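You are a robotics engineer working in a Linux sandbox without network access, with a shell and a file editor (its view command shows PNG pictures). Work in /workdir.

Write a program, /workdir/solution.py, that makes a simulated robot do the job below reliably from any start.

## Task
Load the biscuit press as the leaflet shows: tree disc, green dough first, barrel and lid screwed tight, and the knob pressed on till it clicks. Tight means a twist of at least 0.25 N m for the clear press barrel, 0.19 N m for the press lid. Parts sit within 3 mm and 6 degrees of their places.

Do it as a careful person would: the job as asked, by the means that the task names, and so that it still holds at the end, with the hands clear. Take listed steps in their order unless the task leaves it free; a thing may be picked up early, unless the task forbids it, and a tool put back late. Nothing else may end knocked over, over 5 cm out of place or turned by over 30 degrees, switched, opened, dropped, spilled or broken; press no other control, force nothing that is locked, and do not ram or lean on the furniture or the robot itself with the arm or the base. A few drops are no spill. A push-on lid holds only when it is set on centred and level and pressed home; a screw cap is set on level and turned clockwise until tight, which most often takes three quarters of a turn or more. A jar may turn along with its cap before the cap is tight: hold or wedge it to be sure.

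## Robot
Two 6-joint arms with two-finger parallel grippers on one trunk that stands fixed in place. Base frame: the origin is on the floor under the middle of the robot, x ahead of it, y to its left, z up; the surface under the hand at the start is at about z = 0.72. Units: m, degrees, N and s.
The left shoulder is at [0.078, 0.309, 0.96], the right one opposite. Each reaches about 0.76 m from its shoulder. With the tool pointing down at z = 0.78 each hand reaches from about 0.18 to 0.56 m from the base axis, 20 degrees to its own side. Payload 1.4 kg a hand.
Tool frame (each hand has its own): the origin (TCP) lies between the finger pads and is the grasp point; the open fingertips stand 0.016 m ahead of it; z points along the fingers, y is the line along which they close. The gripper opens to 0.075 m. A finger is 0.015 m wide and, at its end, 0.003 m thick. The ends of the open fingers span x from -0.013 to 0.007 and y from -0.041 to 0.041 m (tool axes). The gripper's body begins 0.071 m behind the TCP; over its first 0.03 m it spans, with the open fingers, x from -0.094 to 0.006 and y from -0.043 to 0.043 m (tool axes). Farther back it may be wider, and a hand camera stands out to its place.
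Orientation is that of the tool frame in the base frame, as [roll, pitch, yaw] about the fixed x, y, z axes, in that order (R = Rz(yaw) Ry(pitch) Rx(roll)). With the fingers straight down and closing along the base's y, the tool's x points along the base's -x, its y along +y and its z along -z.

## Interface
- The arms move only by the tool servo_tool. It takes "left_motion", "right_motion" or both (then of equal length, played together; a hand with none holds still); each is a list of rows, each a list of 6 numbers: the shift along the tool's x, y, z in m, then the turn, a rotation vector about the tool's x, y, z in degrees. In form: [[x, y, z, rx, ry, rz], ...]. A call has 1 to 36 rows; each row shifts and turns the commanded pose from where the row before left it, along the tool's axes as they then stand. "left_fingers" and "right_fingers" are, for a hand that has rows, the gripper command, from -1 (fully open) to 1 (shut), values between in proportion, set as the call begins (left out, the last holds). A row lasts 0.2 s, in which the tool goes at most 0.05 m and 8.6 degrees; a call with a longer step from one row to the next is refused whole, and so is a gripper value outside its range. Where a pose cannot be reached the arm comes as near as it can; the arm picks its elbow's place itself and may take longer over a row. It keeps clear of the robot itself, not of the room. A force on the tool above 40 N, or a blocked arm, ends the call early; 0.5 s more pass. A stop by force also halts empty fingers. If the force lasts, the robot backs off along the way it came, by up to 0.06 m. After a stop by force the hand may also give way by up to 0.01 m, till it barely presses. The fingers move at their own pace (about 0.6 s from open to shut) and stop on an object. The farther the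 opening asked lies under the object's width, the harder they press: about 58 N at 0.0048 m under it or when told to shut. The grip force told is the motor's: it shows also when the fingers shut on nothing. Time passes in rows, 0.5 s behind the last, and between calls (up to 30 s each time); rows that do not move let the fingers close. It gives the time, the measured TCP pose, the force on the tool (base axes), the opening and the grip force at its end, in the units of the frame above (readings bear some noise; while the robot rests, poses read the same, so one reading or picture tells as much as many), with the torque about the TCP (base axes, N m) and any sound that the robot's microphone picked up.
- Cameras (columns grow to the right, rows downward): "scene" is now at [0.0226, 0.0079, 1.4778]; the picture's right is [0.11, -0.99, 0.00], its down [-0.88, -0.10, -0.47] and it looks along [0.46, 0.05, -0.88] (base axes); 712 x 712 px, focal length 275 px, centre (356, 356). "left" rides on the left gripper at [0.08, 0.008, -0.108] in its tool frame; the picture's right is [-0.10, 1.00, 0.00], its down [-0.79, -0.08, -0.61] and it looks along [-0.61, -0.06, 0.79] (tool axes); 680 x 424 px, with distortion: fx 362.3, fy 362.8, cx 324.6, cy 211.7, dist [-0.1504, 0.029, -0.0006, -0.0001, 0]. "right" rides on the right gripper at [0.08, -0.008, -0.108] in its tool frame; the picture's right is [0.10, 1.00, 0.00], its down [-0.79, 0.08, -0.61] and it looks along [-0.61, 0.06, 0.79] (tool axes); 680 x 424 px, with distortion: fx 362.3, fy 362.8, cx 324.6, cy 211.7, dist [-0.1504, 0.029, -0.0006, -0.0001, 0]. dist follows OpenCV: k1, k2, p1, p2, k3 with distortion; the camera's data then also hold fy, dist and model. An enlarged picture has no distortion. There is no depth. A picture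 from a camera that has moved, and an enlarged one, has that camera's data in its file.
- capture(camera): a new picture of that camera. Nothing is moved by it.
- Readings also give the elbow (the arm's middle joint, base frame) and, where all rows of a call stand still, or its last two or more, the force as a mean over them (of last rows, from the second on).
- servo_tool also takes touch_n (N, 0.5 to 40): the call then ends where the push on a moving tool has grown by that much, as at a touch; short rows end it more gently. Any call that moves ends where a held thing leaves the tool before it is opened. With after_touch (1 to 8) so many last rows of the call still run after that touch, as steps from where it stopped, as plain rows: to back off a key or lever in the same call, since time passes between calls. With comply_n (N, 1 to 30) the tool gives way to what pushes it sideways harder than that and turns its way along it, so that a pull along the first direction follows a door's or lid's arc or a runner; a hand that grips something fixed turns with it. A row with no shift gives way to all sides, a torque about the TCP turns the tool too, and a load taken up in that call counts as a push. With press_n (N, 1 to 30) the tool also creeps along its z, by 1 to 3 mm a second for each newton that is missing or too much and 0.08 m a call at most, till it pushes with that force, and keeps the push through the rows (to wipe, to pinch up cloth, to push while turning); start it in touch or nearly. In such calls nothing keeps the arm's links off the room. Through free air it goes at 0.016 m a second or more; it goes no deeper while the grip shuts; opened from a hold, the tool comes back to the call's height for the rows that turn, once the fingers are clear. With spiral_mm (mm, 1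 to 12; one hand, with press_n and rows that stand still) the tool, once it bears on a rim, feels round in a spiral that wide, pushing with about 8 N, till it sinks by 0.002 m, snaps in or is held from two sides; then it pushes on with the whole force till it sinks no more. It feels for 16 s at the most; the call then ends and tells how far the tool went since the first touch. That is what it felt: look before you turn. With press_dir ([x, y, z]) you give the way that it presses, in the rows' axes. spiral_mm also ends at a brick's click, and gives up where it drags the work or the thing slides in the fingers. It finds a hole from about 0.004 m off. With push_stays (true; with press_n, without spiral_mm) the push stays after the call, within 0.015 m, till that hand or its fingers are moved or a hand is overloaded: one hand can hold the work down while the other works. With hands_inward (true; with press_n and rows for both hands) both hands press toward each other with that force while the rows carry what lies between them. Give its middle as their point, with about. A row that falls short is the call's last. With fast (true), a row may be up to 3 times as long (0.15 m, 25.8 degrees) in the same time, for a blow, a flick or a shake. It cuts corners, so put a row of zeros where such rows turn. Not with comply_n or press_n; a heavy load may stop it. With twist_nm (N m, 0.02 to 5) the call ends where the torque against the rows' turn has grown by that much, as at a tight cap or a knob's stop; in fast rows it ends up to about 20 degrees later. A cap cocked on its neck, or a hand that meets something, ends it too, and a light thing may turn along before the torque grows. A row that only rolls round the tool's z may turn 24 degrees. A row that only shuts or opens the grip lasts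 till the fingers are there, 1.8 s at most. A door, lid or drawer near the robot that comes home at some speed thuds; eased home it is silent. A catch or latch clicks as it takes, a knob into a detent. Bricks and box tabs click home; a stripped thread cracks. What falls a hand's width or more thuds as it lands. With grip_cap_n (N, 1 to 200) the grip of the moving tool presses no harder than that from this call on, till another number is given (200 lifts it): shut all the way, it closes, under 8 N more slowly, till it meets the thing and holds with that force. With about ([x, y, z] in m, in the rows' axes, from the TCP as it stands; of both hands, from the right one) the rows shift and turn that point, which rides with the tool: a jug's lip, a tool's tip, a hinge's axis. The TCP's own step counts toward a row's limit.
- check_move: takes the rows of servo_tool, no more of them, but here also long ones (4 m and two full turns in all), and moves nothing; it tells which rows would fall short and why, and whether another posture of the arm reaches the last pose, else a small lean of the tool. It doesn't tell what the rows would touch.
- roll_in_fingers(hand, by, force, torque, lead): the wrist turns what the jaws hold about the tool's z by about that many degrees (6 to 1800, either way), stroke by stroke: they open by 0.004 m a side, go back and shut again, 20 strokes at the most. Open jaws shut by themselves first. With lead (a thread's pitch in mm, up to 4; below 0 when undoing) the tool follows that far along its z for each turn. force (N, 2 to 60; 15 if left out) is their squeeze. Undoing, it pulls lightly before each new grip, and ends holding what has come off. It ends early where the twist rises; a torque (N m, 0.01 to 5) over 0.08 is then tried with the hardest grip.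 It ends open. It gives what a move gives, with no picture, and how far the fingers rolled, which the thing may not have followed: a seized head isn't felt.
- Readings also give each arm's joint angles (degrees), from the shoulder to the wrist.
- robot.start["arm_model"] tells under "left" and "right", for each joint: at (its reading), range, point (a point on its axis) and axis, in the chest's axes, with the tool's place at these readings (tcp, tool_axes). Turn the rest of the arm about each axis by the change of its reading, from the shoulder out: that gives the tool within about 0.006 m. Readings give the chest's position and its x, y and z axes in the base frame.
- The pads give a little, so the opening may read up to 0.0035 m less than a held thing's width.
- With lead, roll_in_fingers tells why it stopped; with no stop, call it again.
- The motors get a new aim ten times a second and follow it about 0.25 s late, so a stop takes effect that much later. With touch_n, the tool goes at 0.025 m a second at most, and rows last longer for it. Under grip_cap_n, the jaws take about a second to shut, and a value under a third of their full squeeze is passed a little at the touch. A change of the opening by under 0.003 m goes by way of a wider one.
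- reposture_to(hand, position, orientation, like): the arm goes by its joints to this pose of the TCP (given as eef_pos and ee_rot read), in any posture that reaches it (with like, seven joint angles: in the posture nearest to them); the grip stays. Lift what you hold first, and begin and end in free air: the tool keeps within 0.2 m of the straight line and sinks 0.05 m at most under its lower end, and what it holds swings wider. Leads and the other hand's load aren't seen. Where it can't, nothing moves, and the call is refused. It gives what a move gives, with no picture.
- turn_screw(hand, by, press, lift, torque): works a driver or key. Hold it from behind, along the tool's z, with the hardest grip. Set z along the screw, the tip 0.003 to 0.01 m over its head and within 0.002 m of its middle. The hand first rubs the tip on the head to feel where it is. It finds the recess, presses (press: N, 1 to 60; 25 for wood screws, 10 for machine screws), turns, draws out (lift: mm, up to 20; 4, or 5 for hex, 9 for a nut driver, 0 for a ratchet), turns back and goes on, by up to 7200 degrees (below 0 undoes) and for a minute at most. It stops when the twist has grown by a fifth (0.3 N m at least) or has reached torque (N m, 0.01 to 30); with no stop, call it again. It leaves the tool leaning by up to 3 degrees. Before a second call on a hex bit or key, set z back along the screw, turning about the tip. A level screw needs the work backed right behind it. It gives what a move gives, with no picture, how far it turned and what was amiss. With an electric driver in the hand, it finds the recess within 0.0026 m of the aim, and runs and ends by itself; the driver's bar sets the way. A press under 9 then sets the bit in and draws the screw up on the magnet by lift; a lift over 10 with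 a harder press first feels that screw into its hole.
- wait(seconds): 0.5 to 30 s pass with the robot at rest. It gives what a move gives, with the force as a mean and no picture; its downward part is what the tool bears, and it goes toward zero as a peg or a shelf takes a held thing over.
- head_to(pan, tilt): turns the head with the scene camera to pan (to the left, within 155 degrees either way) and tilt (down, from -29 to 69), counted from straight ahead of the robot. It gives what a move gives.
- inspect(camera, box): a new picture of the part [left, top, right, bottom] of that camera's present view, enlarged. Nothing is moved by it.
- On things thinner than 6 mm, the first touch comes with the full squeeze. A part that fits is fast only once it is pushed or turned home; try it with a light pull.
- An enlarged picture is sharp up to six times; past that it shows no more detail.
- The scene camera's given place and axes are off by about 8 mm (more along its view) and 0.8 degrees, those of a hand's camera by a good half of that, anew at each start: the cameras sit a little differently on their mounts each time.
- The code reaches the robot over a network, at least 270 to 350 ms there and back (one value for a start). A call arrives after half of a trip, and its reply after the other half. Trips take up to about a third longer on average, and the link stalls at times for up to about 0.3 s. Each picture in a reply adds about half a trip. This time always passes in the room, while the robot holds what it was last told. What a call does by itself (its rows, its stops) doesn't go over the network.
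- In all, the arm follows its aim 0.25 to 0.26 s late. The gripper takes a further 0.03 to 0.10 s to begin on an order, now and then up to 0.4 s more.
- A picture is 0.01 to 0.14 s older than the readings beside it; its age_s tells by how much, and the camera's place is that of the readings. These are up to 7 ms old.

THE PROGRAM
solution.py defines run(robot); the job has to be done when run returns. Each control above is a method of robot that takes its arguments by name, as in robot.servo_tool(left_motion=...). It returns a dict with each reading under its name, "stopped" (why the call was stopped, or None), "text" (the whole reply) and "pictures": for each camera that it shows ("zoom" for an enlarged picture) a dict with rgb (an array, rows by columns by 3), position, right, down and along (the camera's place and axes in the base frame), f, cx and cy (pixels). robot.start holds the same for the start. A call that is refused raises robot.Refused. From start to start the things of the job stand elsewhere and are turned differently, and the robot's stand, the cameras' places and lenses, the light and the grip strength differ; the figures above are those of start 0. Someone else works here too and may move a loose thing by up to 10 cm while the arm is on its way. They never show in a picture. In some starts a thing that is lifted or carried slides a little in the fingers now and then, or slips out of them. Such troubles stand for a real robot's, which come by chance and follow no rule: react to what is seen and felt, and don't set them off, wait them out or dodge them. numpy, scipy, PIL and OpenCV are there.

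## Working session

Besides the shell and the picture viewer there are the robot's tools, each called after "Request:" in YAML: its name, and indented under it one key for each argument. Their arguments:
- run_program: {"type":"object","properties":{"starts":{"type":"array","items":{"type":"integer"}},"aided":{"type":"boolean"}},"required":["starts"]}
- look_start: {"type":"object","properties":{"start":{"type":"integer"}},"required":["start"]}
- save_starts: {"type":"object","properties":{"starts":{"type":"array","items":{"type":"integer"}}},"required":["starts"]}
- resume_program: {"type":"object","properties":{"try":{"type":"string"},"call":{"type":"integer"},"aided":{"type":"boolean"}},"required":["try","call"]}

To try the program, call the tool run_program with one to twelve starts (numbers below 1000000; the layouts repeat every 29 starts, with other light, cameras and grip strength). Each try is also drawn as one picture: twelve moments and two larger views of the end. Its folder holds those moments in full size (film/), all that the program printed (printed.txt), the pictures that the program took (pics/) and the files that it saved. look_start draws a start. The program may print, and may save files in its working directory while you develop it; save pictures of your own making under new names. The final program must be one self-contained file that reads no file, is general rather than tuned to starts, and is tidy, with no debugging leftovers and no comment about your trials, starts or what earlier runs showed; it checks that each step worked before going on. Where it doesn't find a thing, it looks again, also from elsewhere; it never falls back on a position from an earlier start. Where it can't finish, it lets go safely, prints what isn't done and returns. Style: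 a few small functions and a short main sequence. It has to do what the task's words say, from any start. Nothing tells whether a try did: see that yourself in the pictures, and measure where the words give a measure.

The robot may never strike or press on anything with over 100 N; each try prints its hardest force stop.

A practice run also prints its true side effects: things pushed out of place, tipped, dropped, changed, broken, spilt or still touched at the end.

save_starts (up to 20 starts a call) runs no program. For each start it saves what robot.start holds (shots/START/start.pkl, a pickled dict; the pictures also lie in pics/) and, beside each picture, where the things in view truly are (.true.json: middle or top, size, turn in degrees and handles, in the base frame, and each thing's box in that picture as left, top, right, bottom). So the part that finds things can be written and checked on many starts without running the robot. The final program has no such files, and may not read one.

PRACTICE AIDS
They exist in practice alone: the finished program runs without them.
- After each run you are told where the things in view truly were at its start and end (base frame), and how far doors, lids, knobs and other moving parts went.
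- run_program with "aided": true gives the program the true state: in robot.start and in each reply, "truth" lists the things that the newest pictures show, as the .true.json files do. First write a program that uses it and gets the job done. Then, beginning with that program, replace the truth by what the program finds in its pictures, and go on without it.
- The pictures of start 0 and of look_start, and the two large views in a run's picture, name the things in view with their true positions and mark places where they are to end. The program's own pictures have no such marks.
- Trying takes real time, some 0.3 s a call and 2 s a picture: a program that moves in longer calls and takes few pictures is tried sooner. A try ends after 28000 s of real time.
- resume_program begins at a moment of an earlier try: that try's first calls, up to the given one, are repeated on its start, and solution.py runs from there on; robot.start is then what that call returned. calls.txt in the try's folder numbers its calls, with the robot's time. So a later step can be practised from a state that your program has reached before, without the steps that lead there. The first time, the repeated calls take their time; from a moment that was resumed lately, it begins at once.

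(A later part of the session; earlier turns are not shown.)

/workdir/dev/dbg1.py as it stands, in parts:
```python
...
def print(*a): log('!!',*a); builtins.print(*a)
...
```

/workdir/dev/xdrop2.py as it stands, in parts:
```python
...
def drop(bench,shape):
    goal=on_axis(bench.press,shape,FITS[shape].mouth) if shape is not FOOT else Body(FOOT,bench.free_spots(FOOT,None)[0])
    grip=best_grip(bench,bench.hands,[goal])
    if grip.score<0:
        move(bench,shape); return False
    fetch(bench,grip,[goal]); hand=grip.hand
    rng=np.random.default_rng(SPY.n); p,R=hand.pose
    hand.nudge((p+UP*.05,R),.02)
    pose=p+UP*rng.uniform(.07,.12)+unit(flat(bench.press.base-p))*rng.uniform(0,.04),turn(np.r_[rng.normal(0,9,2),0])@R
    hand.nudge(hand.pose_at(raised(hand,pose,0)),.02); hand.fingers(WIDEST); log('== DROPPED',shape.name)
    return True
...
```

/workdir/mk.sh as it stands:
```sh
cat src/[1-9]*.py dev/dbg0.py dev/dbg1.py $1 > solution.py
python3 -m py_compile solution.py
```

```bash
cd /workdir && sed -i 's/unit(flat(bench.press.base-p))/unit(flat(goal.base-p))/' dev/xdrop2.py && sh mk.sh dev/xdrop2.py; echo "LIMIT=900" >> solution.py; cat dev/dbg0.py dev/dbg1.py; cat dev/dr.py; cat dev/sm.py
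```

```text
import re,builtins,pickle,os
np.set_printoptions(precision=4,suppress=True,linewidth=200)
def log(*a):
    with open('log.txt','a') as f: builtins.print(re.sub(r'(?<=\S) +',' ',' '.join(map(str,a))).replace('[ ','[').replace(' ]',']'),file=f)
SH=dict(foot=FOOT,tree=DISC,star=STAR,heart=HEART,barrel=BARREL,green=GREEN_ROLL,cream=CREAM_ROLL,lid=LID,knob=KNOB,plunger=PLUNGER)
GAP=True
def mm(v): return np.round(np.array(v)*1e3,1)
def rp(L,h): return np.array(L[h+'_eef_pos']),Rotation.from_euler('xyz',L[h+'_ee_rot'],degrees=True).as_matrix()
class Spy:
    def __init__(s,r): s.r=r; s.Refused=r.Refused; s.start=r.start; 'scene' in r.start['pictures'] or r.start['pictures'].update(r.capture(camera='scene')['pictures']); s.truth={}; s.note(r.start,True); s.last=r.start; s.aim={h:rp(r.start,h) for h in ('left','right')}
    def note(s,rep,quiet=False):
        o=''
        for t in rep.get('truth') or []:
            n=[k for k,v in SH.items() if t['name'].endswith(v.name)]; n=n[0] if n else t['name']
            key=(t['centre'],t.get('yaw'),t.get('tilt'))
            if n in s.truth and s.truth[n]!=key: o+=f" |{n} {[round(x*1e3) for x in key[0]]} y{key[1]} t{key[2]}"
            s.truth[n]=key
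        return o
    def true(s,shape):
        n=[k for k,v in SH.items() if v is shape][0]
        return Body(shape,np.array(s.truth[n][0])-UP*shape.height/2)
    def __getattr__(s,name):
        def call(**kw):
            L=getattr(s.r,name)(**kw); n=s.r._n-1; s.n=n; o=s.note(L)
            h=kw.get('hand') or ('left' if 'left_motion' in kw else 'right' if 'right_motion' in kw else None)
            if name=='check_move':
                if 'short' in L['text'] or n<12: log(f'#{n}',L['text'][:200])
            elif h:
                s.last=L
                for row in kw.get(h+'_motion',[]): s.aim[h]=chain(s.aim[h],(np.array(row[:3]),turn(row[3:])))
                sg=1 if h=='left' else -1; gap=f"gap{mm(s.aim[h][0]-L[h+'_eef_pos'])}{(joints(sg,*s.aim[h])-joints(sg,*rp(L,h))).round(1)}" if GAP else ''
                pickle.dump((n,h,s.aim[h],{k:v for k,v in L.items() if k not in('pictures','text')}),open('replies.pkl','ab'))
                extra=[l for l in L['text'].split('\n') if l and not l.startswith(('left_','right_','left joints','right joints','chest','head pan','time_s'))]
                opt={k:v for k,v in kw.items() if not k.endswith('_motion') and k!='hand'}
                log(f"#{n} t{L['time_s']} {h[0]} {mm(L[h+'_eef_pos'])} {gap} F{np.round(L[h+'_force']).astype(int)} T{L[h+'_wrist_torque']} w{mm(L[h+'_gripper_width'])} g{L[h+'_grasp_force']:.0f}",name if name!='servo_tool' else '',opt or '',*extra,o)
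            elif o: log(f'#{n}',name,o)
            return L
        return call
def draw(view,bodies,scale=1):
    im=np.clip(view.rgb,0,255).astype(np.uint8)[...,::-1].copy()
    if scale!=1: im=cv2.resize(im,None,fx=scale,fy=scale,interpolation=cv2.INTER_CUBIC)
    for b in bodies:
        P,N,K=b.contour(view.eye,max(7*view.pitch(b.middle)/scale,MM)); ok=view.shows(P,[o for o in bodies if o is not b])
        for (u,v),k,o in zip((view.pixels(P)+.5)*scale-.5,K,ok):
            if o: cv2.circle(im,(int(u*16),int(v*16)),12,[(255,255,0),(0,255,255),(255,0,0)][k],-1,cv2.LINE_AA,4)
    return im
def sb(b): return f"{b.shape.name.replace('press ','')} {mm(b.base)} a{turn_of(swing(UP,b.axis))[:2].round(1)} m{b.match:.2f}"
def pk(b): return ([k for k,v in SH.items() if v is b.shape][0],b.base,b.axis,b.match)
def dump(n,view,**kw):
    pickle.dump(dict(png=cv2.imencode('.png',np.clip(view.rgb,0,255).astype(np.uint8))[1],f=view.f,centre=view.centre,pose=(view.eye,view.R),jaws=view.jaws,**kw),open(f'v{n:03}.pkl','wb'))

# ---- debugging wrappers
GAP=False
def _wrap(name,show):
    f=globals()[name]
    def g(*a,**k):
        r=f(*a,**k); show(r,*a,**k); return r
    g.__name__=name; globals()[name]=g
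def _enter(name,txt=lambda *a,**k:''):
    f=globals()[name]
    def g(*a,**k):
        log('==',name,txt(*a,**k))
        return f(*a,**k)
    g.__name__=name; globals()[name]=g
def print(*a): log('!!',*a); builtins.print(*a)
def pk(b): return ([k for k,v in SH.items() if v is b.shape][0] if not isinstance(b.shape,Stack) else [(pk(Body(s,0))[0],z) for s,z in b.shape.parts],b.base,b.axis,b.match)
def _rec(r,view,guess,others,args):
    log(f'   see@{SPY.n}',sb(r),'d',mm(r.base-guess.base))
    view.rec=getattr(view,'rec',[])+[dict(guess=pk(guess),found=pk(r),others=[pk(o) for o in others],args=args)]
    dump(SPY.n,view,rec=view.rec)
_wrap('seek',lambda r,view,guess,spread,others=():_rec(r,view,guess,others,spread))
def _rel(part,press):
    b=part.seen_from((press.base,swing(UP,press.axis))); return f'{mm(b.base)} tilt {angle(b.axis,UP):.1f}'
_wrap('sight',lambda r,hand,*a:log('   OFF',_rel(hand.load,r)))
_wrap('check_seat',lambda r,*a:log('   SEAT',_rel(r[1],r[0]),round(r[1].match,2)))
_wrap('dough_in',lambda r,*a:log('   DOUGH',round(r,2)))
_wrap('best_grip',lambda r,*a:log('   GRIP',r.hand.side[0],round(angle(r.held.axis,-UP)),f's{r.score:.0f}'))
_wrap('stroke',lambda r,hand,push:log('   FELT',np.round(np.array(r)*100).astype(int)) if r else 0)
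_enter('fetch',lambda b,g,goal,*a:goal[0].shape.name); _enter('tighten'); _enter('set_down')
_enter('put_in'); _enter('pass_rim',lambda h,p,R,*a:mm(a))
_chart=Bench.chart
def chart(self,view):
    _chart(self,view); o=''
    for s,b in self.parts.items():
        n=pk(b)[0]; e=b.middle-SPY.true(s).middle if n in SPY.truth else np.zeros(3)
        o+=f' {n}{b.match*100:.0f}'+(f'!!{mm(e)}' if norm(e)>.04 else '')
    log(f'   survey@{SPY.n}',o); dump(SPY.n,view,rec=[dict(found=pk(b)) for b in self.parts.values()])
Bench.chart=chart
_cmp=Hand.compare
def compare(self,seen,known):
    log('   drift',mm(self.drift),'->',mm(seen.base-known.base),'offs',self.offsets.round(1)); _cmp(self,seen,known)
Hand.compare=compare
_sv=Bench.survey
def survey(self,n):
    import time
    if time.time()-T0>LIMIT: raise Trouble('out of time')
    _sv(self,n)
Bench.survey=survey
import time; T0=time.time(); LIMIT=3000
_run=run
def run(robot):
    global SPY
    import time; SPY=Spy(robot); t0=time.time(); _run(SPY); log('real',round(time.time()-t0),'cpu',round(time.process_time()))
_wrap('likeliest',lambda r,view,body:log('   LIKE',sb(body),round(proof(view,body),2),'->',sb(r),round(proof(view,r),2)) if r is not body else 0)
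_views=Bench.views
def views(self):
    for k,v in enumerate(_views(self)):
        if k: dump(SPY.n,v,rec=[],truth=dict(SPY.truth)); log(f'   view{k}@{SPY.n}')
        yield v
Bench.views=views
import re,sys,glob
for d in sorted(glob.glob('/workdir/runs/'+sys.argv[1]+'*'),key=lambda d:int(d.split('start')[1])):
    print(d[-8:],end=''); on=False; last=0
    for l in open(d+'/log.txt'):
        l=l.strip().replace('press ','').replace(' dough roll','').replace('plunger knob','knob').replace(' disc','')
        m=re.match(r'#(\d+)|survey@(\d+)',l); last=(m[1] or m[2]) if m else last
        if l.startswith('== DROPPED'): on=True; print('\n  ',l[11:],end=': ')
        elif not on: continue
        elif l.startswith('PART'):
            m=re.match(r'PART \w+ \[.*?\] a\[(.*?)\] m(\S+) \(\[(.*?)\], \S+, (\S+)\)',l); a=[float(x) for x in m[1].split()]
            print(f"@{last} t{(a[0]**2+a[1]**2)**.5:.0f}/{m[4]} m{m[2]}",end=' ')
        elif l.startswith('GRIP'): print(''.join(l.split()[1:]),end=' ')
        elif l.startswith('== fetch'): print('<'+l[9:12]+'>',end=' ')
        elif l.startswith('view'): print(l,end=' ')
        elif l.startswith('survey') and '!!' in l: print(' '.join(re.findall(r'\w+!!',l)),end=' ')
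        elif l.startswith('!! RESULT'): print(l.split()[-1],end=''); on=False
        elif l.startswith('!!'): print('!!',l.split(':')[-1][:50],end=' ')
    print()
import re,sys,glob
# compact summary of a batch
for d in sorted(glob.glob('/workdir/runs/'+sys.argv[1]+'*'),key=lambda d:int(d.split('start')[1])):
    o=[];n=0;last=''
    def flush():
        global n
        if n: o.append(f'x{n}'); n=0
    for l in open(d+'/log.txt'):
        l=l.strip().replace('press ','').replace(' dough roll','').replace('plunger knob','knob').replace(' disc','')
        m=re.match(r'#(\d+)',l); last=m[1] if m else last
        if l.startswith('OFF'): n+=1
        elif l.startswith('== fetch'): flush(); o.append('| '+l.split()[2][:3])
        elif l.startswith('== put_in'): o.append(grip)
        elif l.startswith('GRIP'): grip=''.join(l.split()[1:3])
        elif l.startswith('== set_down'): flush(); o.append(grip+'down')
        elif l.startswith('== tighten'): flush(); o.append('| T')
        elif l.startswith('SEAT'): flush(); v=re.findall(r'-?[\d.]+',l); o.append(f'z{v[2]}'+(f'({v[0]},{v[1]},t{v[3]},m{v[4]})' if max(abs(float(v[0])),abs(float(v[1])))>1.2 or float(v[3])>2 or float(v[4])<.55 else ''))
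        elif l.startswith('FELT'): o.append(l[5:])
        elif l.startswith('!!'): flush(); t=f'\n   !!@{last} '+l.split(':',1)[-1].strip()[:70]; o.append(t) if t.split(' ',4)[-1]!=(o[-1].split(' ',4)[-1] if o else '') else 0
        elif l.startswith('survey') and '!!' in l: o.append(' '.join(re.findall(r'\w+!!\[.*?\]',l)))
        elif l.startswith('real'): o.append(l)
        elif m and re.search('stopped|short',l): o.append(f'<{last}:'+re.search('(stopped|short).{0,70}',l)[0]+'>')
    print(d.split('/')[-1],' '.join(o)[:int(sys.argv[2]) if len(sys.argv)>2 else 1100])
```

Request:
run_program:
  starts: [33,35,36,38,39,41,44]
  aided: true

```text
start 33: the program ran to its end; ended at 316 s after 220 calls; force stops 0; side effects: none; picture: runs/045_start33/film.png
truly, at the start (base frame, m): biscuit press foot middle [0.48, -0.143, 0.733], turned -148.0 degrees; tree disc middle [0.66, 0.073, 0.741], turned -135.0 degrees; green dough roll middle [0.594, -0.075, 0.737], turned 109.0 degrees; cream dough roll middle [0.519, 0.049, 0.737], turned 55.0 degrees; press plunger middle [0.499, -0.264, 0.767], turned 116.0 degrees; clear press barrel middle [0.405, -0.027, 0.769], turned -84.0 degrees; press lid middle [0.463, -0.432, 0.728], turned 17.0 degrees; plunger knob middle [0.308, -0.101, 0.733], turned -43.0 degrees
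truly, at the end (base frame, m): biscuit press foot middle [0.31, 0.017, 0.733], turned -58.0 degrees; tree disc middle [0.31, 0.018, 0.735], turned -176.0 degrees; green dough roll middle [0.594, -0.075, 0.737], turned 109.0 degrees; cream dough roll middle [0.519, 0.049, 0.737], turned 55.0 degrees; press plunger middle [0.463, -0.29, 0.767], turned 126.0 degrees; clear press barrel middle [0.405, -0.027, 0.769], turned -84.0 degrees; press lid middle [0.463, -0.432, 0.728], turned 17.0 degrees; plunger knob middle [0.308, -0.101, 0.733], turned -43.0 degrees
upright press plunger: the right arm was stopped

start 35: the program ran to its end; ended at 302 s after 194 calls; force stops 0; side effects: none; picture: runs/045_start35/film.png
truly, at the start (base frame, m): biscuit press foot middle [0.45, -0.323, 0.733], turned -86.0 degrees; tree disc middle [0.345, 0.102, 0.741], turned -74.0 degrees; green dough roll middle [0.645, 0.095, 0.737], turned -12.0 degrees; cream dough roll middle [0.55, 0.121, 0.745], turned 132.0 degrees; press plunger middle [0.652, -0.06, 0.767], turned 3.0 degrees; clear press barrel middle [0.413, -0.13, 0.769], turned -160.0 degrees; press lid middle [0.518, -0.136, 0.728], turned 87.0 degrees; plunger knob middle [0.584, -0.286, 0.733], turned 10.0 degrees; heart disc middle [0.323, 0.179, 0.741], turned -74.0 degrees; dough board middle [0.517, 0.141, 0.724], turned -7.0 degrees; disc holder middle [0.345, 0.102, 0.73], turned 16.0 degrees; star disc middle [0.367, 0.025, 0.741], turned -74.0 degrees
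truly, at the end (base frame, m): biscuit press foot middle [0.328, -0.075, 0.733], turned 31.0 degrees; tree disc middle [0.328, -0.074, 0.735], turned -58.0 degrees; green dough roll middle [0.645, 0.095, 0.737], turned -12.0 degrees; cream dough roll middle [0.55, 0.121, 0.745], turned 132.0 degrees; press plunger middle [0.47, -0.33, 0.767], turned 118.0 degrees; clear press barrel middle [0.413, -0.13, 0.769], turned -160.0 degrees; press lid middle [0.518, -0.136, 0.728], turned 87.0 degrees; plunger knob middle [0.584, -0.286, 0.733], turned 10.0 degrees; heart disc middle [0.323, 0.179, 0.741], turned -74.0 degrees
load tree disc: the tree disc lies another way

start 36: the program ran to its end; ended at 330 s after 233 calls; force stops 0; side effects: none; picture: runs/045_start36/film.png
truly, at the start (base frame, m): biscuit press foot middle [0.508, -0.095, 0.733], turned -117.0 degrees; tree disc middle [0.388, 0.111, 0.741], turned -110.0 degrees; green dough roll middle [0.5, -0.206, 0.737], turned 25.0 degrees; cream dough roll middle [0.613, -0.107, 0.737], turned 169.0 degrees; press plunger middle [0.5, -0.295, 0.767], turned 157.0 degrees; clear press barrel middle [0.62, -0.47, 0.769], turned -100.0 degrees; press lid middle [0.384, -0.059, 0.728], turned -173.0 degrees; plunger knob middle [0.392, -0.437, 0.733], turned -161.0 degrees; star disc middle [0.361, 0.035, 0.741], turned -110.0 degrees; disc holder middle [0.388, 0.111, 0.73], turned -20.0 degrees; heart disc middle [0.415, 0.186, 0.741], turned -110.0 degrees; dough board middle [0.56, 0.11, 0.724], turned 0.0 degrees
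truly, at the end (base frame, m): biscuit press foot middle [0.411, -0.161, 0.733], turned -117.0 degrees; tree disc middle [0.411, -0.161, 0.735], turned -54.0 degrees; green dough roll middle [0.377, -0.302, 0.737], turned -12.0 degrees; cream dough roll middle [0.613, -0.107, 0.737], turned 169.0 degrees; press plunger middle [0.462, -0.276, 0.732], turned -47.0 degrees; clear press barrel middle [0.62, -0.47, 0.769], turned -100.0 degrees; press lid middle [0.384, -0.059, 0.728], turned -173.0 degrees; plunger knob middle [0.392, -0.437, 0.733], turned -161.0 degrees; star disc middle [0.361, 0.035, 0.741], turned -110.0 degrees; disc holder middle [0.388, 0.111, 0.73], turned -20.0 degrees; dough board middle [0.56, 0.11, 0.724], turned 0.0 degrees; heart disc middle [0.415, 0.186, 0.741], turned -110.0 degrees; leaflet middle [0.839, -0.031, 0.853], turned -94.0 degrees
upright press plunger: the fingers missed the press plunger
upright press plunger: the fingers missed the press plunger

start 38: the program ran to its end; ended at 282 s after 199 calls; force stops 0; side effects: none; picture: runs/045_start38/film.png
truly, at the start (base frame, m): biscuit press foot middle [0.534, -0.188, 0.733], turned 39.0 degrees; tree disc middle [0.458, 0.356, 0.741], turned -116.0 degrees; green dough roll middle [0.563, 0.013, 0.737], turned -44.0 degrees; cream dough roll middle [0.67, 0.127, 0.737], turned -10.0 degrees; press plunger middle [0.474, -0.012, 0.767], turned -88.0 degrees; clear press barrel middle [0.586, 0.144, 0.769], turned -141.0 degrees; press lid middle [0.468, 0.154, 0.728], turned 82.0 degrees; plunger knob middle [0.492, 0.079, 0.733], turned 152.0 degrees; star disc middle [0.423, 0.284, 0.741], turned -116.0 degrees; disc holder middle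 [0.458, 0.356, 0.73], turned -26.0 degrees; heart disc middle [0.493, 0.428, 0.741], turned -116.0 degrees; dough board middle [0.61, 0.31, 0.724], turned 0.0 degrees
truly, at the end (base frame, m): biscuit press foot middle [0.341, -0.02, 0.733], turned 82.0 degrees; tree disc middle [0.34, -0.02, 0.735], turned 121.0 degrees; green dough roll middle [0.563, 0.013, 0.737], turned -44.0 degrees; cream dough roll middle [0.67, 0.127, 0.737], turned -10.0 degrees; press plunger middle [0.438, -0.448, 0.767], turned -106.0 degrees; clear press barrel middle [0.586, 0.144, 0.769], turned -141.0 degrees; press lid middle [0.468, 0.154, 0.728], turned 82.0 degrees; plunger knob middle [0.492, 0.079, 0.733], turned 152.0 degrees; heart disc middle [0.493, 0.428, 0.741], turned -116.0 degrees; disc holder middle [0.458, 0.356, 0.73], turned -26.0 degrees; star disc middle [0.423, 0.284, 0.741], turned -116.0 degrees; dough board middle [0.61, 0.31, 0.724], turned 0.0 degrees; icing pen pack middle [0.5, -0.84, 0.75], turned -95.0 degrees; sprinkle tin middle [0.41, -0.88, 0.753], turned -90.0 degrees

start 39: the program ran to its end; ended at 192 s after 139 calls; force stops 0; side effects: none; picture: runs/045_start39/film.png
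truly, at the start (base frame, m): biscuit press foot middle [0.494, -0.274, 0.733], turned 147.0 degrees; tree disc middle [0.395, 0.206, 0.741], turned -102.0 degrees; green dough roll middle [0.611, 0.163, 0.737], turned 137.0 degrees; cream dough roll middle [0.394, -0.159, 0.737], turned -83.0 degrees; press plunger middle [0.335, -0.429, 0.767], turned 162.0 degrees; clear press barrel middle [0.256, -0.338, 0.769], turned 59.0 degrees; press lid middle [0.457, -0.059, 0.728], turned -58.0 degrees; plunger knob middle [0.334, -0.03, 0.733], turned -99.0 degrees; star disc middle [0.379, 0.128, 0.741], turned -102.0 degrees; disc holder middle [0.395, 0.206, 0.73], turned -12.0 degrees; dough board middle [0.51, 0.16, 0.724], turned 0.0 degrees; heart disc middle [0.411, 0.284, 0.741], turned -102.0 degrees
truly, at the end (base frame, m): biscuit press foot middle [0.38, -0.086, 0.733], turned -101.0 degrees; tree disc middle [0.38, -0.086, 0.735], turned -125.0 degrees; green dough roll middle [0.611, 0.163, 0.737], turned 137.0 degrees; cream dough roll middle [0.394, -0.159, 0.737], turned -83.0 degrees; press plunger middle [0.369, -0.467, 0.767], turned 161.0 degrees; clear press barrel middle [0.256, -0.338, 0.769], turned 59.0 degrees; press lid middle [0.457, -0.059, 0.728], turned -58.0 degrees; plunger knob middle [0.334, -0.03, 0.733], turned -99.0 degrees; heart disc middle [0.411, 0.285, 0.741], turned -102.0 degrees; disc holder middle [0.395, 0.206, 0.73], turned -12.0 degrees; star disc middle [0.379, 0.128, 0.741], turned -102.0 degrees

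start 41: the program ran to its end; ended at 316 s after 201 calls; force stops 0; side effects: none; picture: runs/045_start41/film.png
truly, at the start (base frame, m): biscuit press foot middle [0.519, -0.124, 0.733], turned -9.0 degrees; tree disc middle [0.417, 0.333, 0.741], turned -84.0 degrees; green dough roll middle [0.617, 0.285, 0.745], turned -98.0 degrees; cream dough roll middle [0.218, 0.162, 0.737], turned -164.0 degrees; press plunger middle [0.317, 0.193, 0.767], turned 40.0 degrees; clear press barrel middle [0.467, -0.246, 0.769], turned 32.0 degrees; press lid middle [0.523, 0.035, 0.728], turned 111.0 degrees; plunger knob middle [0.369, 0.104, 0.733], turned 15.0 degrees; star disc middle [0.425, 0.253, 0.741], turned -84.0 degrees; disc holder middle [0.417, 0.333, 0.73], turned 6.0 degrees; heart disc middle [0.409, 0.412, 0.741], turned -84.0 degrees; dough board middle [0.602, 0.285, 0.724], turned -21.0 degrees
truly, at the end (base frame, m): biscuit press foot middle [0.389, -0.051, 0.733], turned 1.0 degrees; tree disc middle [0.389, -0.051, 0.735], turned -31.0 degrees; green dough roll middle [0.617, 0.285, 0.745], turned -98.0 degrees; cream dough roll middle [0.218, 0.162, 0.737], turned -164.0 degrees; press plunger middle [0.479, -0.339, 0.767], turned 54.0 degrees; clear press barrel middle [0.467, -0.246, 0.769], turned 32.0 degrees; press lid middle [0.523, 0.035, 0.728], turned 111.0 degrees; plunger knob middle [0.369, 0.104, 0.733], turned 15.0 degrees; heart disc middle [0.409, 0.412, 0.741], turned -84.0 degrees; disc holder middle [0.417, 0.333, 0.73], turned 6.0 degrees; star disc middle [0.425, 0.253, 0.741], turned -84.0 degrees; icing pen pack middle [0.4, -0.84, 0.75], turned -95.0 degrees; dough board middle [0.602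, 0.285, 0.724], turned -21.0 degrees; sprinkle tin middle [0.31, -0.88, 0.753], turned -90.0 degrees; ginger star pack middle [0.495, -0.845, 0.753], turned -86.0 degrees

start 44: the program ran to its end; ended at 311 s after 206 calls; force stops 0; side effects: none; picture: runs/045_start44/film.png
truly, at the start (base frame, m): biscuit press foot middle [0.48, 0.144, 0.733], turned -148.0 degrees; tree disc middle [0.278, 0.161, 0.741], turned -61.0 degrees; green dough roll middle [0.412, 0.215, 0.737], turned -75.0 degrees; cream dough roll middle [0.213, 0.34, 0.737], turned 154.0 degrees; press plunger middle [0.607, -0.042, 0.767], turned -93.0 degrees; clear press barrel middle [0.426, 0.071, 0.769], turned 51.0 degrees; press lid middle [0.53, 0.265, 0.728], turned -113.0 degrees; plunger knob middle [0.598, 0.184, 0.733], turned -36.0 degrees; heart disc middle [0.24, 0.231, 0.741], turned -61.0 degrees; disc holder middle [0.278, 0.161, 0.73], turned 29.0 degrees; star disc middle [0.317, 0.091, 0.741], turned -61.0 degrees; dough board middle [0.354, 0.368, 0.724], turned 45.0 degrees; leaflet middle [0.623, 0.506, 0.853], turned -47.0 degrees
truly, at the end (base frame, m): biscuit press foot middle [0.395, -0.076, 0.733], turned -55.0 degrees; tree disc middle [0.394, -0.077, 0.735], turned -35.0 degrees; green dough roll middle [0.412, 0.215, 0.737], turned -75.0 degrees; cream dough roll middle [0.213, 0.34, 0.737], turned 154.0 degrees; press plunger middle [0.461, 0.151, 0.767], turned 102.0 degrees; clear press barrel middle [0.426, 0.071, 0.769], turned 51.0 degrees; press lid middle [0.53, 0.265, 0.728], turned -113.0 degrees; plunger knob middle [0.598, 0.184, 0.733], turned -36.0 degrees; dough board middle [0.354, 0.368, 0.724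], turned 45.0 degrees; leaflet middle [0.623, 0.506, 0.853], turned -47.0 degrees; heart disc middle [0.24, 0.231, 0.741], turned -61.0 degrees; disc holder middle [0.278, 0.161, 0.73], turned 29.0 degrees
```

```bash
cd /workdir; python3 dev/dr.py 045; grep -h "^!!" runs/045*/log.txt | sort | uniq -c; cat lg2.sh
```

```text
_start33
   foot: @33 t0/0 m1.46 True
   tree: l45s49 <tre> l45s49 True
   plunger: @144 t103/100 m1.54 l65s-176 r65s-inf l115s-117 r125s47 <plu> r115s47 @169 t101/100 m1.34 l65s-inf r60s40 <plu> r60s41 !!  the right arm was stopped @191 t101/100 m1.36 l65s-inf r65s36 <plu> r65s36 @220 t0/0 m1.55 True
_start35
   foot: @31 t0/0 m1.43 True
   tree: r35s31 <tre> !!  the tree lies another way l20s49 <tre> l25s47 True
   plunger: @168 t100/100 m1.39 l65s-inf r65s35 <plu> r65s36 @194 t0/0 m1.56 True
_start36
   foot: @31 t0/0 m1.48 True
   tree: l25s40 <tre> l30s43 True
   plunger: @121 t101/100 m1.22 l65s-inf r65s-inf l45s-inf r125s-41 l55s-58 r10s56 <gre> r10s56 @147 t101/100 m1.23 l65s-inf r65s-inf l45s-inf r125s16 <plu> r125s16 @173 t101/100 m1.43 l65s-inf r65s27 <plu> r65s26 !!  the fingers missed the plunger @192 t102/100 m1.45 l65s-inf r65s25 <plu> r65s25 !!  the fingers missed the plunger @211 t102/100 m1.44 l65s-inf r65s-32 l145s-81 r75s33 <plu> r75s33 False
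_start38
   foot: @31 t0/0 m1.50 True
   tree: l5s50 <tre> l0s52 True
   plunger: @139 t102/100 m1.26 l65s-inf r65s-126 l135s33 r105s44 <plu> r115s44 @169 t100/100 m1.39 l65s-inf r60s44 <plu> r60s44 @199 t0/0 m1.60 True
_start39
   foot: @32 t0/0 m1.58 True
   tree: r15s48 <tre> r15s49 True
   plunger: @139 t0/0 m1.45 True
_start41
   foot: @30 t0/0 m1.60 True
   tree: l25s53 <tre> l20s51 True
   plunger: @127 t95/95 m1.57 l65s-50 r65s-inf l95s28 r135s-48 <plu> l95s28 @150 t101/100 m1.46 l65s-46 r65s-inf l95s23 r105s41 <plu> r105s38 @177 t101/100 m1.49 l65s-inf r60s45 <plu> r65s39 @201 t0/0 m1.51 True
_start44
   foot: @32 t0/0 m1.37 True
   tree: l15s55 <tre> l15s56 True
   plunger: @169 t98/100 m1.11 l50s38 r65s-82 <plu> l60s34 @206 t0/0 m1.39 True
      7 !! RESULT disc True
      7 !! RESULT foot True
      1 !! RESULT press plunger False
      6 !! RESULT press plunger True
      1 !! load tree disc: the tree disc lies another way
      2 !! upright press plunger: the fingers missed the press plunger
      1 !! upright press plunger: the right arm was stopped
# lg2.sh RUN from to : log lines between call numbers
awk -v a=$2 -v b=$3 '{ if (match($0,/^#[0-9]+/)) n=substr($0,2,RLENGTH-1)+0; if (n>=a && n<=b) print }' runs/$1/log.txt | sed "s/ T\[[^]]*\]//; s/{'[a-z_]*': \(-\?[0-9.]\{3\}\)[0-9]*}/f\1/; s/^ *//; s/ dough roll//; s/ t[0-9]*\.[0-9] / /" | cut -c1-${4:-170}
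```

```bash
cd /workdir && sh lg2.sh 045_start33 169 186 230; echo; sh lg2.sh 045_start36 173 190 200
```

```text
#171 r [368. -414.1 802.] F[-2 0 0] w41.4 g0 f-0.1 
see@172 plunger [351.7 -343.1 743.4] a[99.6 17.9] m0.81 d [-1.7 7.1 2.3]
see@172 plunger [351.7 -343.1 743.4] a[99.6 17.9] m0.81 d [-0. -0. 0.]
drift [-19.1 6.1 -1.1] -> [-20.8 13.2 1.3] offs [0. 0. 0. 0.5 1.2 -0.3]
GRIP r 60 s41
#174 r [368.7 -406.7 791.] F[-3 1 2] w41.4 g0 
see@175 plunger [352.5 -345.2 745.1] a[99.3 18.] m0.79 d [0.8 -2.1 1.7]
#177 r [368. -405.7 749.6] F[-3 1 4] w41.2 g0 
#178 r [367.9 -405.8 749.3] F[-1 0 8] w41.2 g0 
#179 r [368.2 -405.9 749.1] F[-2 -1 9] w41.2 g0 
#180 r [368.2 -405.8 748.7] F[-1 0 10] w41.2 g0 
#181 r [368.6 -406. 748.2] F[-2 -1 10] w41.2 g0 
#182 r [368.7 -406.1 747.6] F[-4 2 10] w41.2 g0 
#183 r [377.6 -406.2 743.] F[-1 2 8] w10.9 g55 f1.0 |plunger [375, -384, 732] y7.0 t100
== set_down 
#185 r [381.8 -404.7 848.9] F[-1 2 0] w0.0 g31 stopped in row 9 (right hand): the held thing left the tool; the commanded pose is now the measured one |plunger [390, -415, 732] y8.0 t100
!! upright press plunger: the right arm was stopped
#186 r [383.1 -405.7 850.2] F[-2 1 0] w15.1 g0 f0.6 

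#175 r [345. -230.5 816.5] F[-2 1 1] w41.9 g0 f-0.1 
#176 r [339.9 -227.8 797.6] F[0 0 1] w41.9 g0 
see@177 plunger [373.6 -182.3 743.9] a[100.9 15.7] m0.78 d [-8.6 4.8 6.6]
see@177 plunger [373.5 -182.3 743.9] a[100.9 15.7] m0.79 d [-0. -0. 0.1]
drift [18.1 -12.7 -5.2] -> [9.5 -7.9 1.5] offs [0. -0. -0. -2.7 0.2 0.4]
GRIP r 65 s26
#179 r [375.4 -241.1 816.2] F[-2 1 1] w41.9 g0 
#181 r [373.6 -242.2 789.4] F[-1 0 1] w41.9 g0 
see@182 plunger [373.8 -185.2 741.3] a[98.7 14.5] m0.69 d [0.3 -2.9 -2.6]
#183 r [375.6 -245.3 790.3] F[0 0 -1] w41.9 g0 
#185 r [376.1 -244.7 743.8] F[-2 2 2] w41.9 g0 
#186 r [376.6 -244.9 743.7] F[0 0 1] w31.0 g60 f1.0 |green [381, -301, 737] y-12.0 t0
!! upright press plunger: the fingers missed the press plunger
#187 r [376.6 -244.8 743.7] F[-1 0 0] w46.1 g0 f-0.2 
#189 r [301.3 -500.4 963.8] F[0 0 -1] w75.0 g0 f-1.0 
survey@192 barrel169 cream125 lid142 knob125 star150 heart148 foot120 green129 plunger145
PART plunger [364.1 -174.4 742.6] a[101. 11.] m1.45 ([0.371, -0.233, 0.732], -14.0, 100)
GRIP l 65 s-inf
GRIP r 65 s25
== fetch press plunger
```

```bash
cd /workdir && cp -r src tmp/src_v5 && awk 'length>120 {print FILENAME": "FNR": "length}' src/*.py; cat dev/ed.py; python3 - <<'E'
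import numpy as np, scipy, cv2
print(np.__version__, scipy.__version__, cv2.__version__, issubclass(np.linalg.LinAlgError, ValueError))
from scipy.spatial.transform import Rotation
for f in (lambda: Rotation.from_rotvec([np.nan]*3).as_matrix(), lambda: Rotation.from_matrix(np.full((3,3),np.nan)).as_rotvec()):
    try: print(f())
    except Exception as e: print(type(e), e)
E
```

```text
src/3_vision.py: 58: 126
src/3_vision.py: 62: 122
src/3_vision.py: 183: 123
src/3_vision.py: 189: 122
src/3_vision.py: 207: 128
src/5_plan.py: 99: 123
src/6_bench.py: 53: 121
src/6_bench.py: 59: 121
src/6_bench.py: 92: 122
src/6_bench.py: 148: 121
src/6_bench.py: 171: 126
src/7_job.py: 115: 122
src/7_job.py: 262: 123
def sub(f,*pairs):
    s=open(f).read()
    for a,b in zip(pairs[::2],pairs[1::2]):
        assert s.count(a)==1,(f,a,s.count(a)); s=s.replace(a,b)
    open(f,'w').write(s)
def cut(f,a,b,new):
    s=open(f).read(); i=s.index(a); j=s.index(b,i) if b else len(s); open(f,'w').write(s[:i]+new+s[j:])
2.3.5 1.16.1 4.12.0 True
[[nan nan nan]
 [nan nan nan]
 [nan nan nan]]
<class 'numpy.linalg.LinAlgError'> SVD did not converge
numpy/linalg/_linalg.py:2431: RuntimeWarning: invalid value encountered in det
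  r = _umath_linalg.det(a, signature=signature)
```

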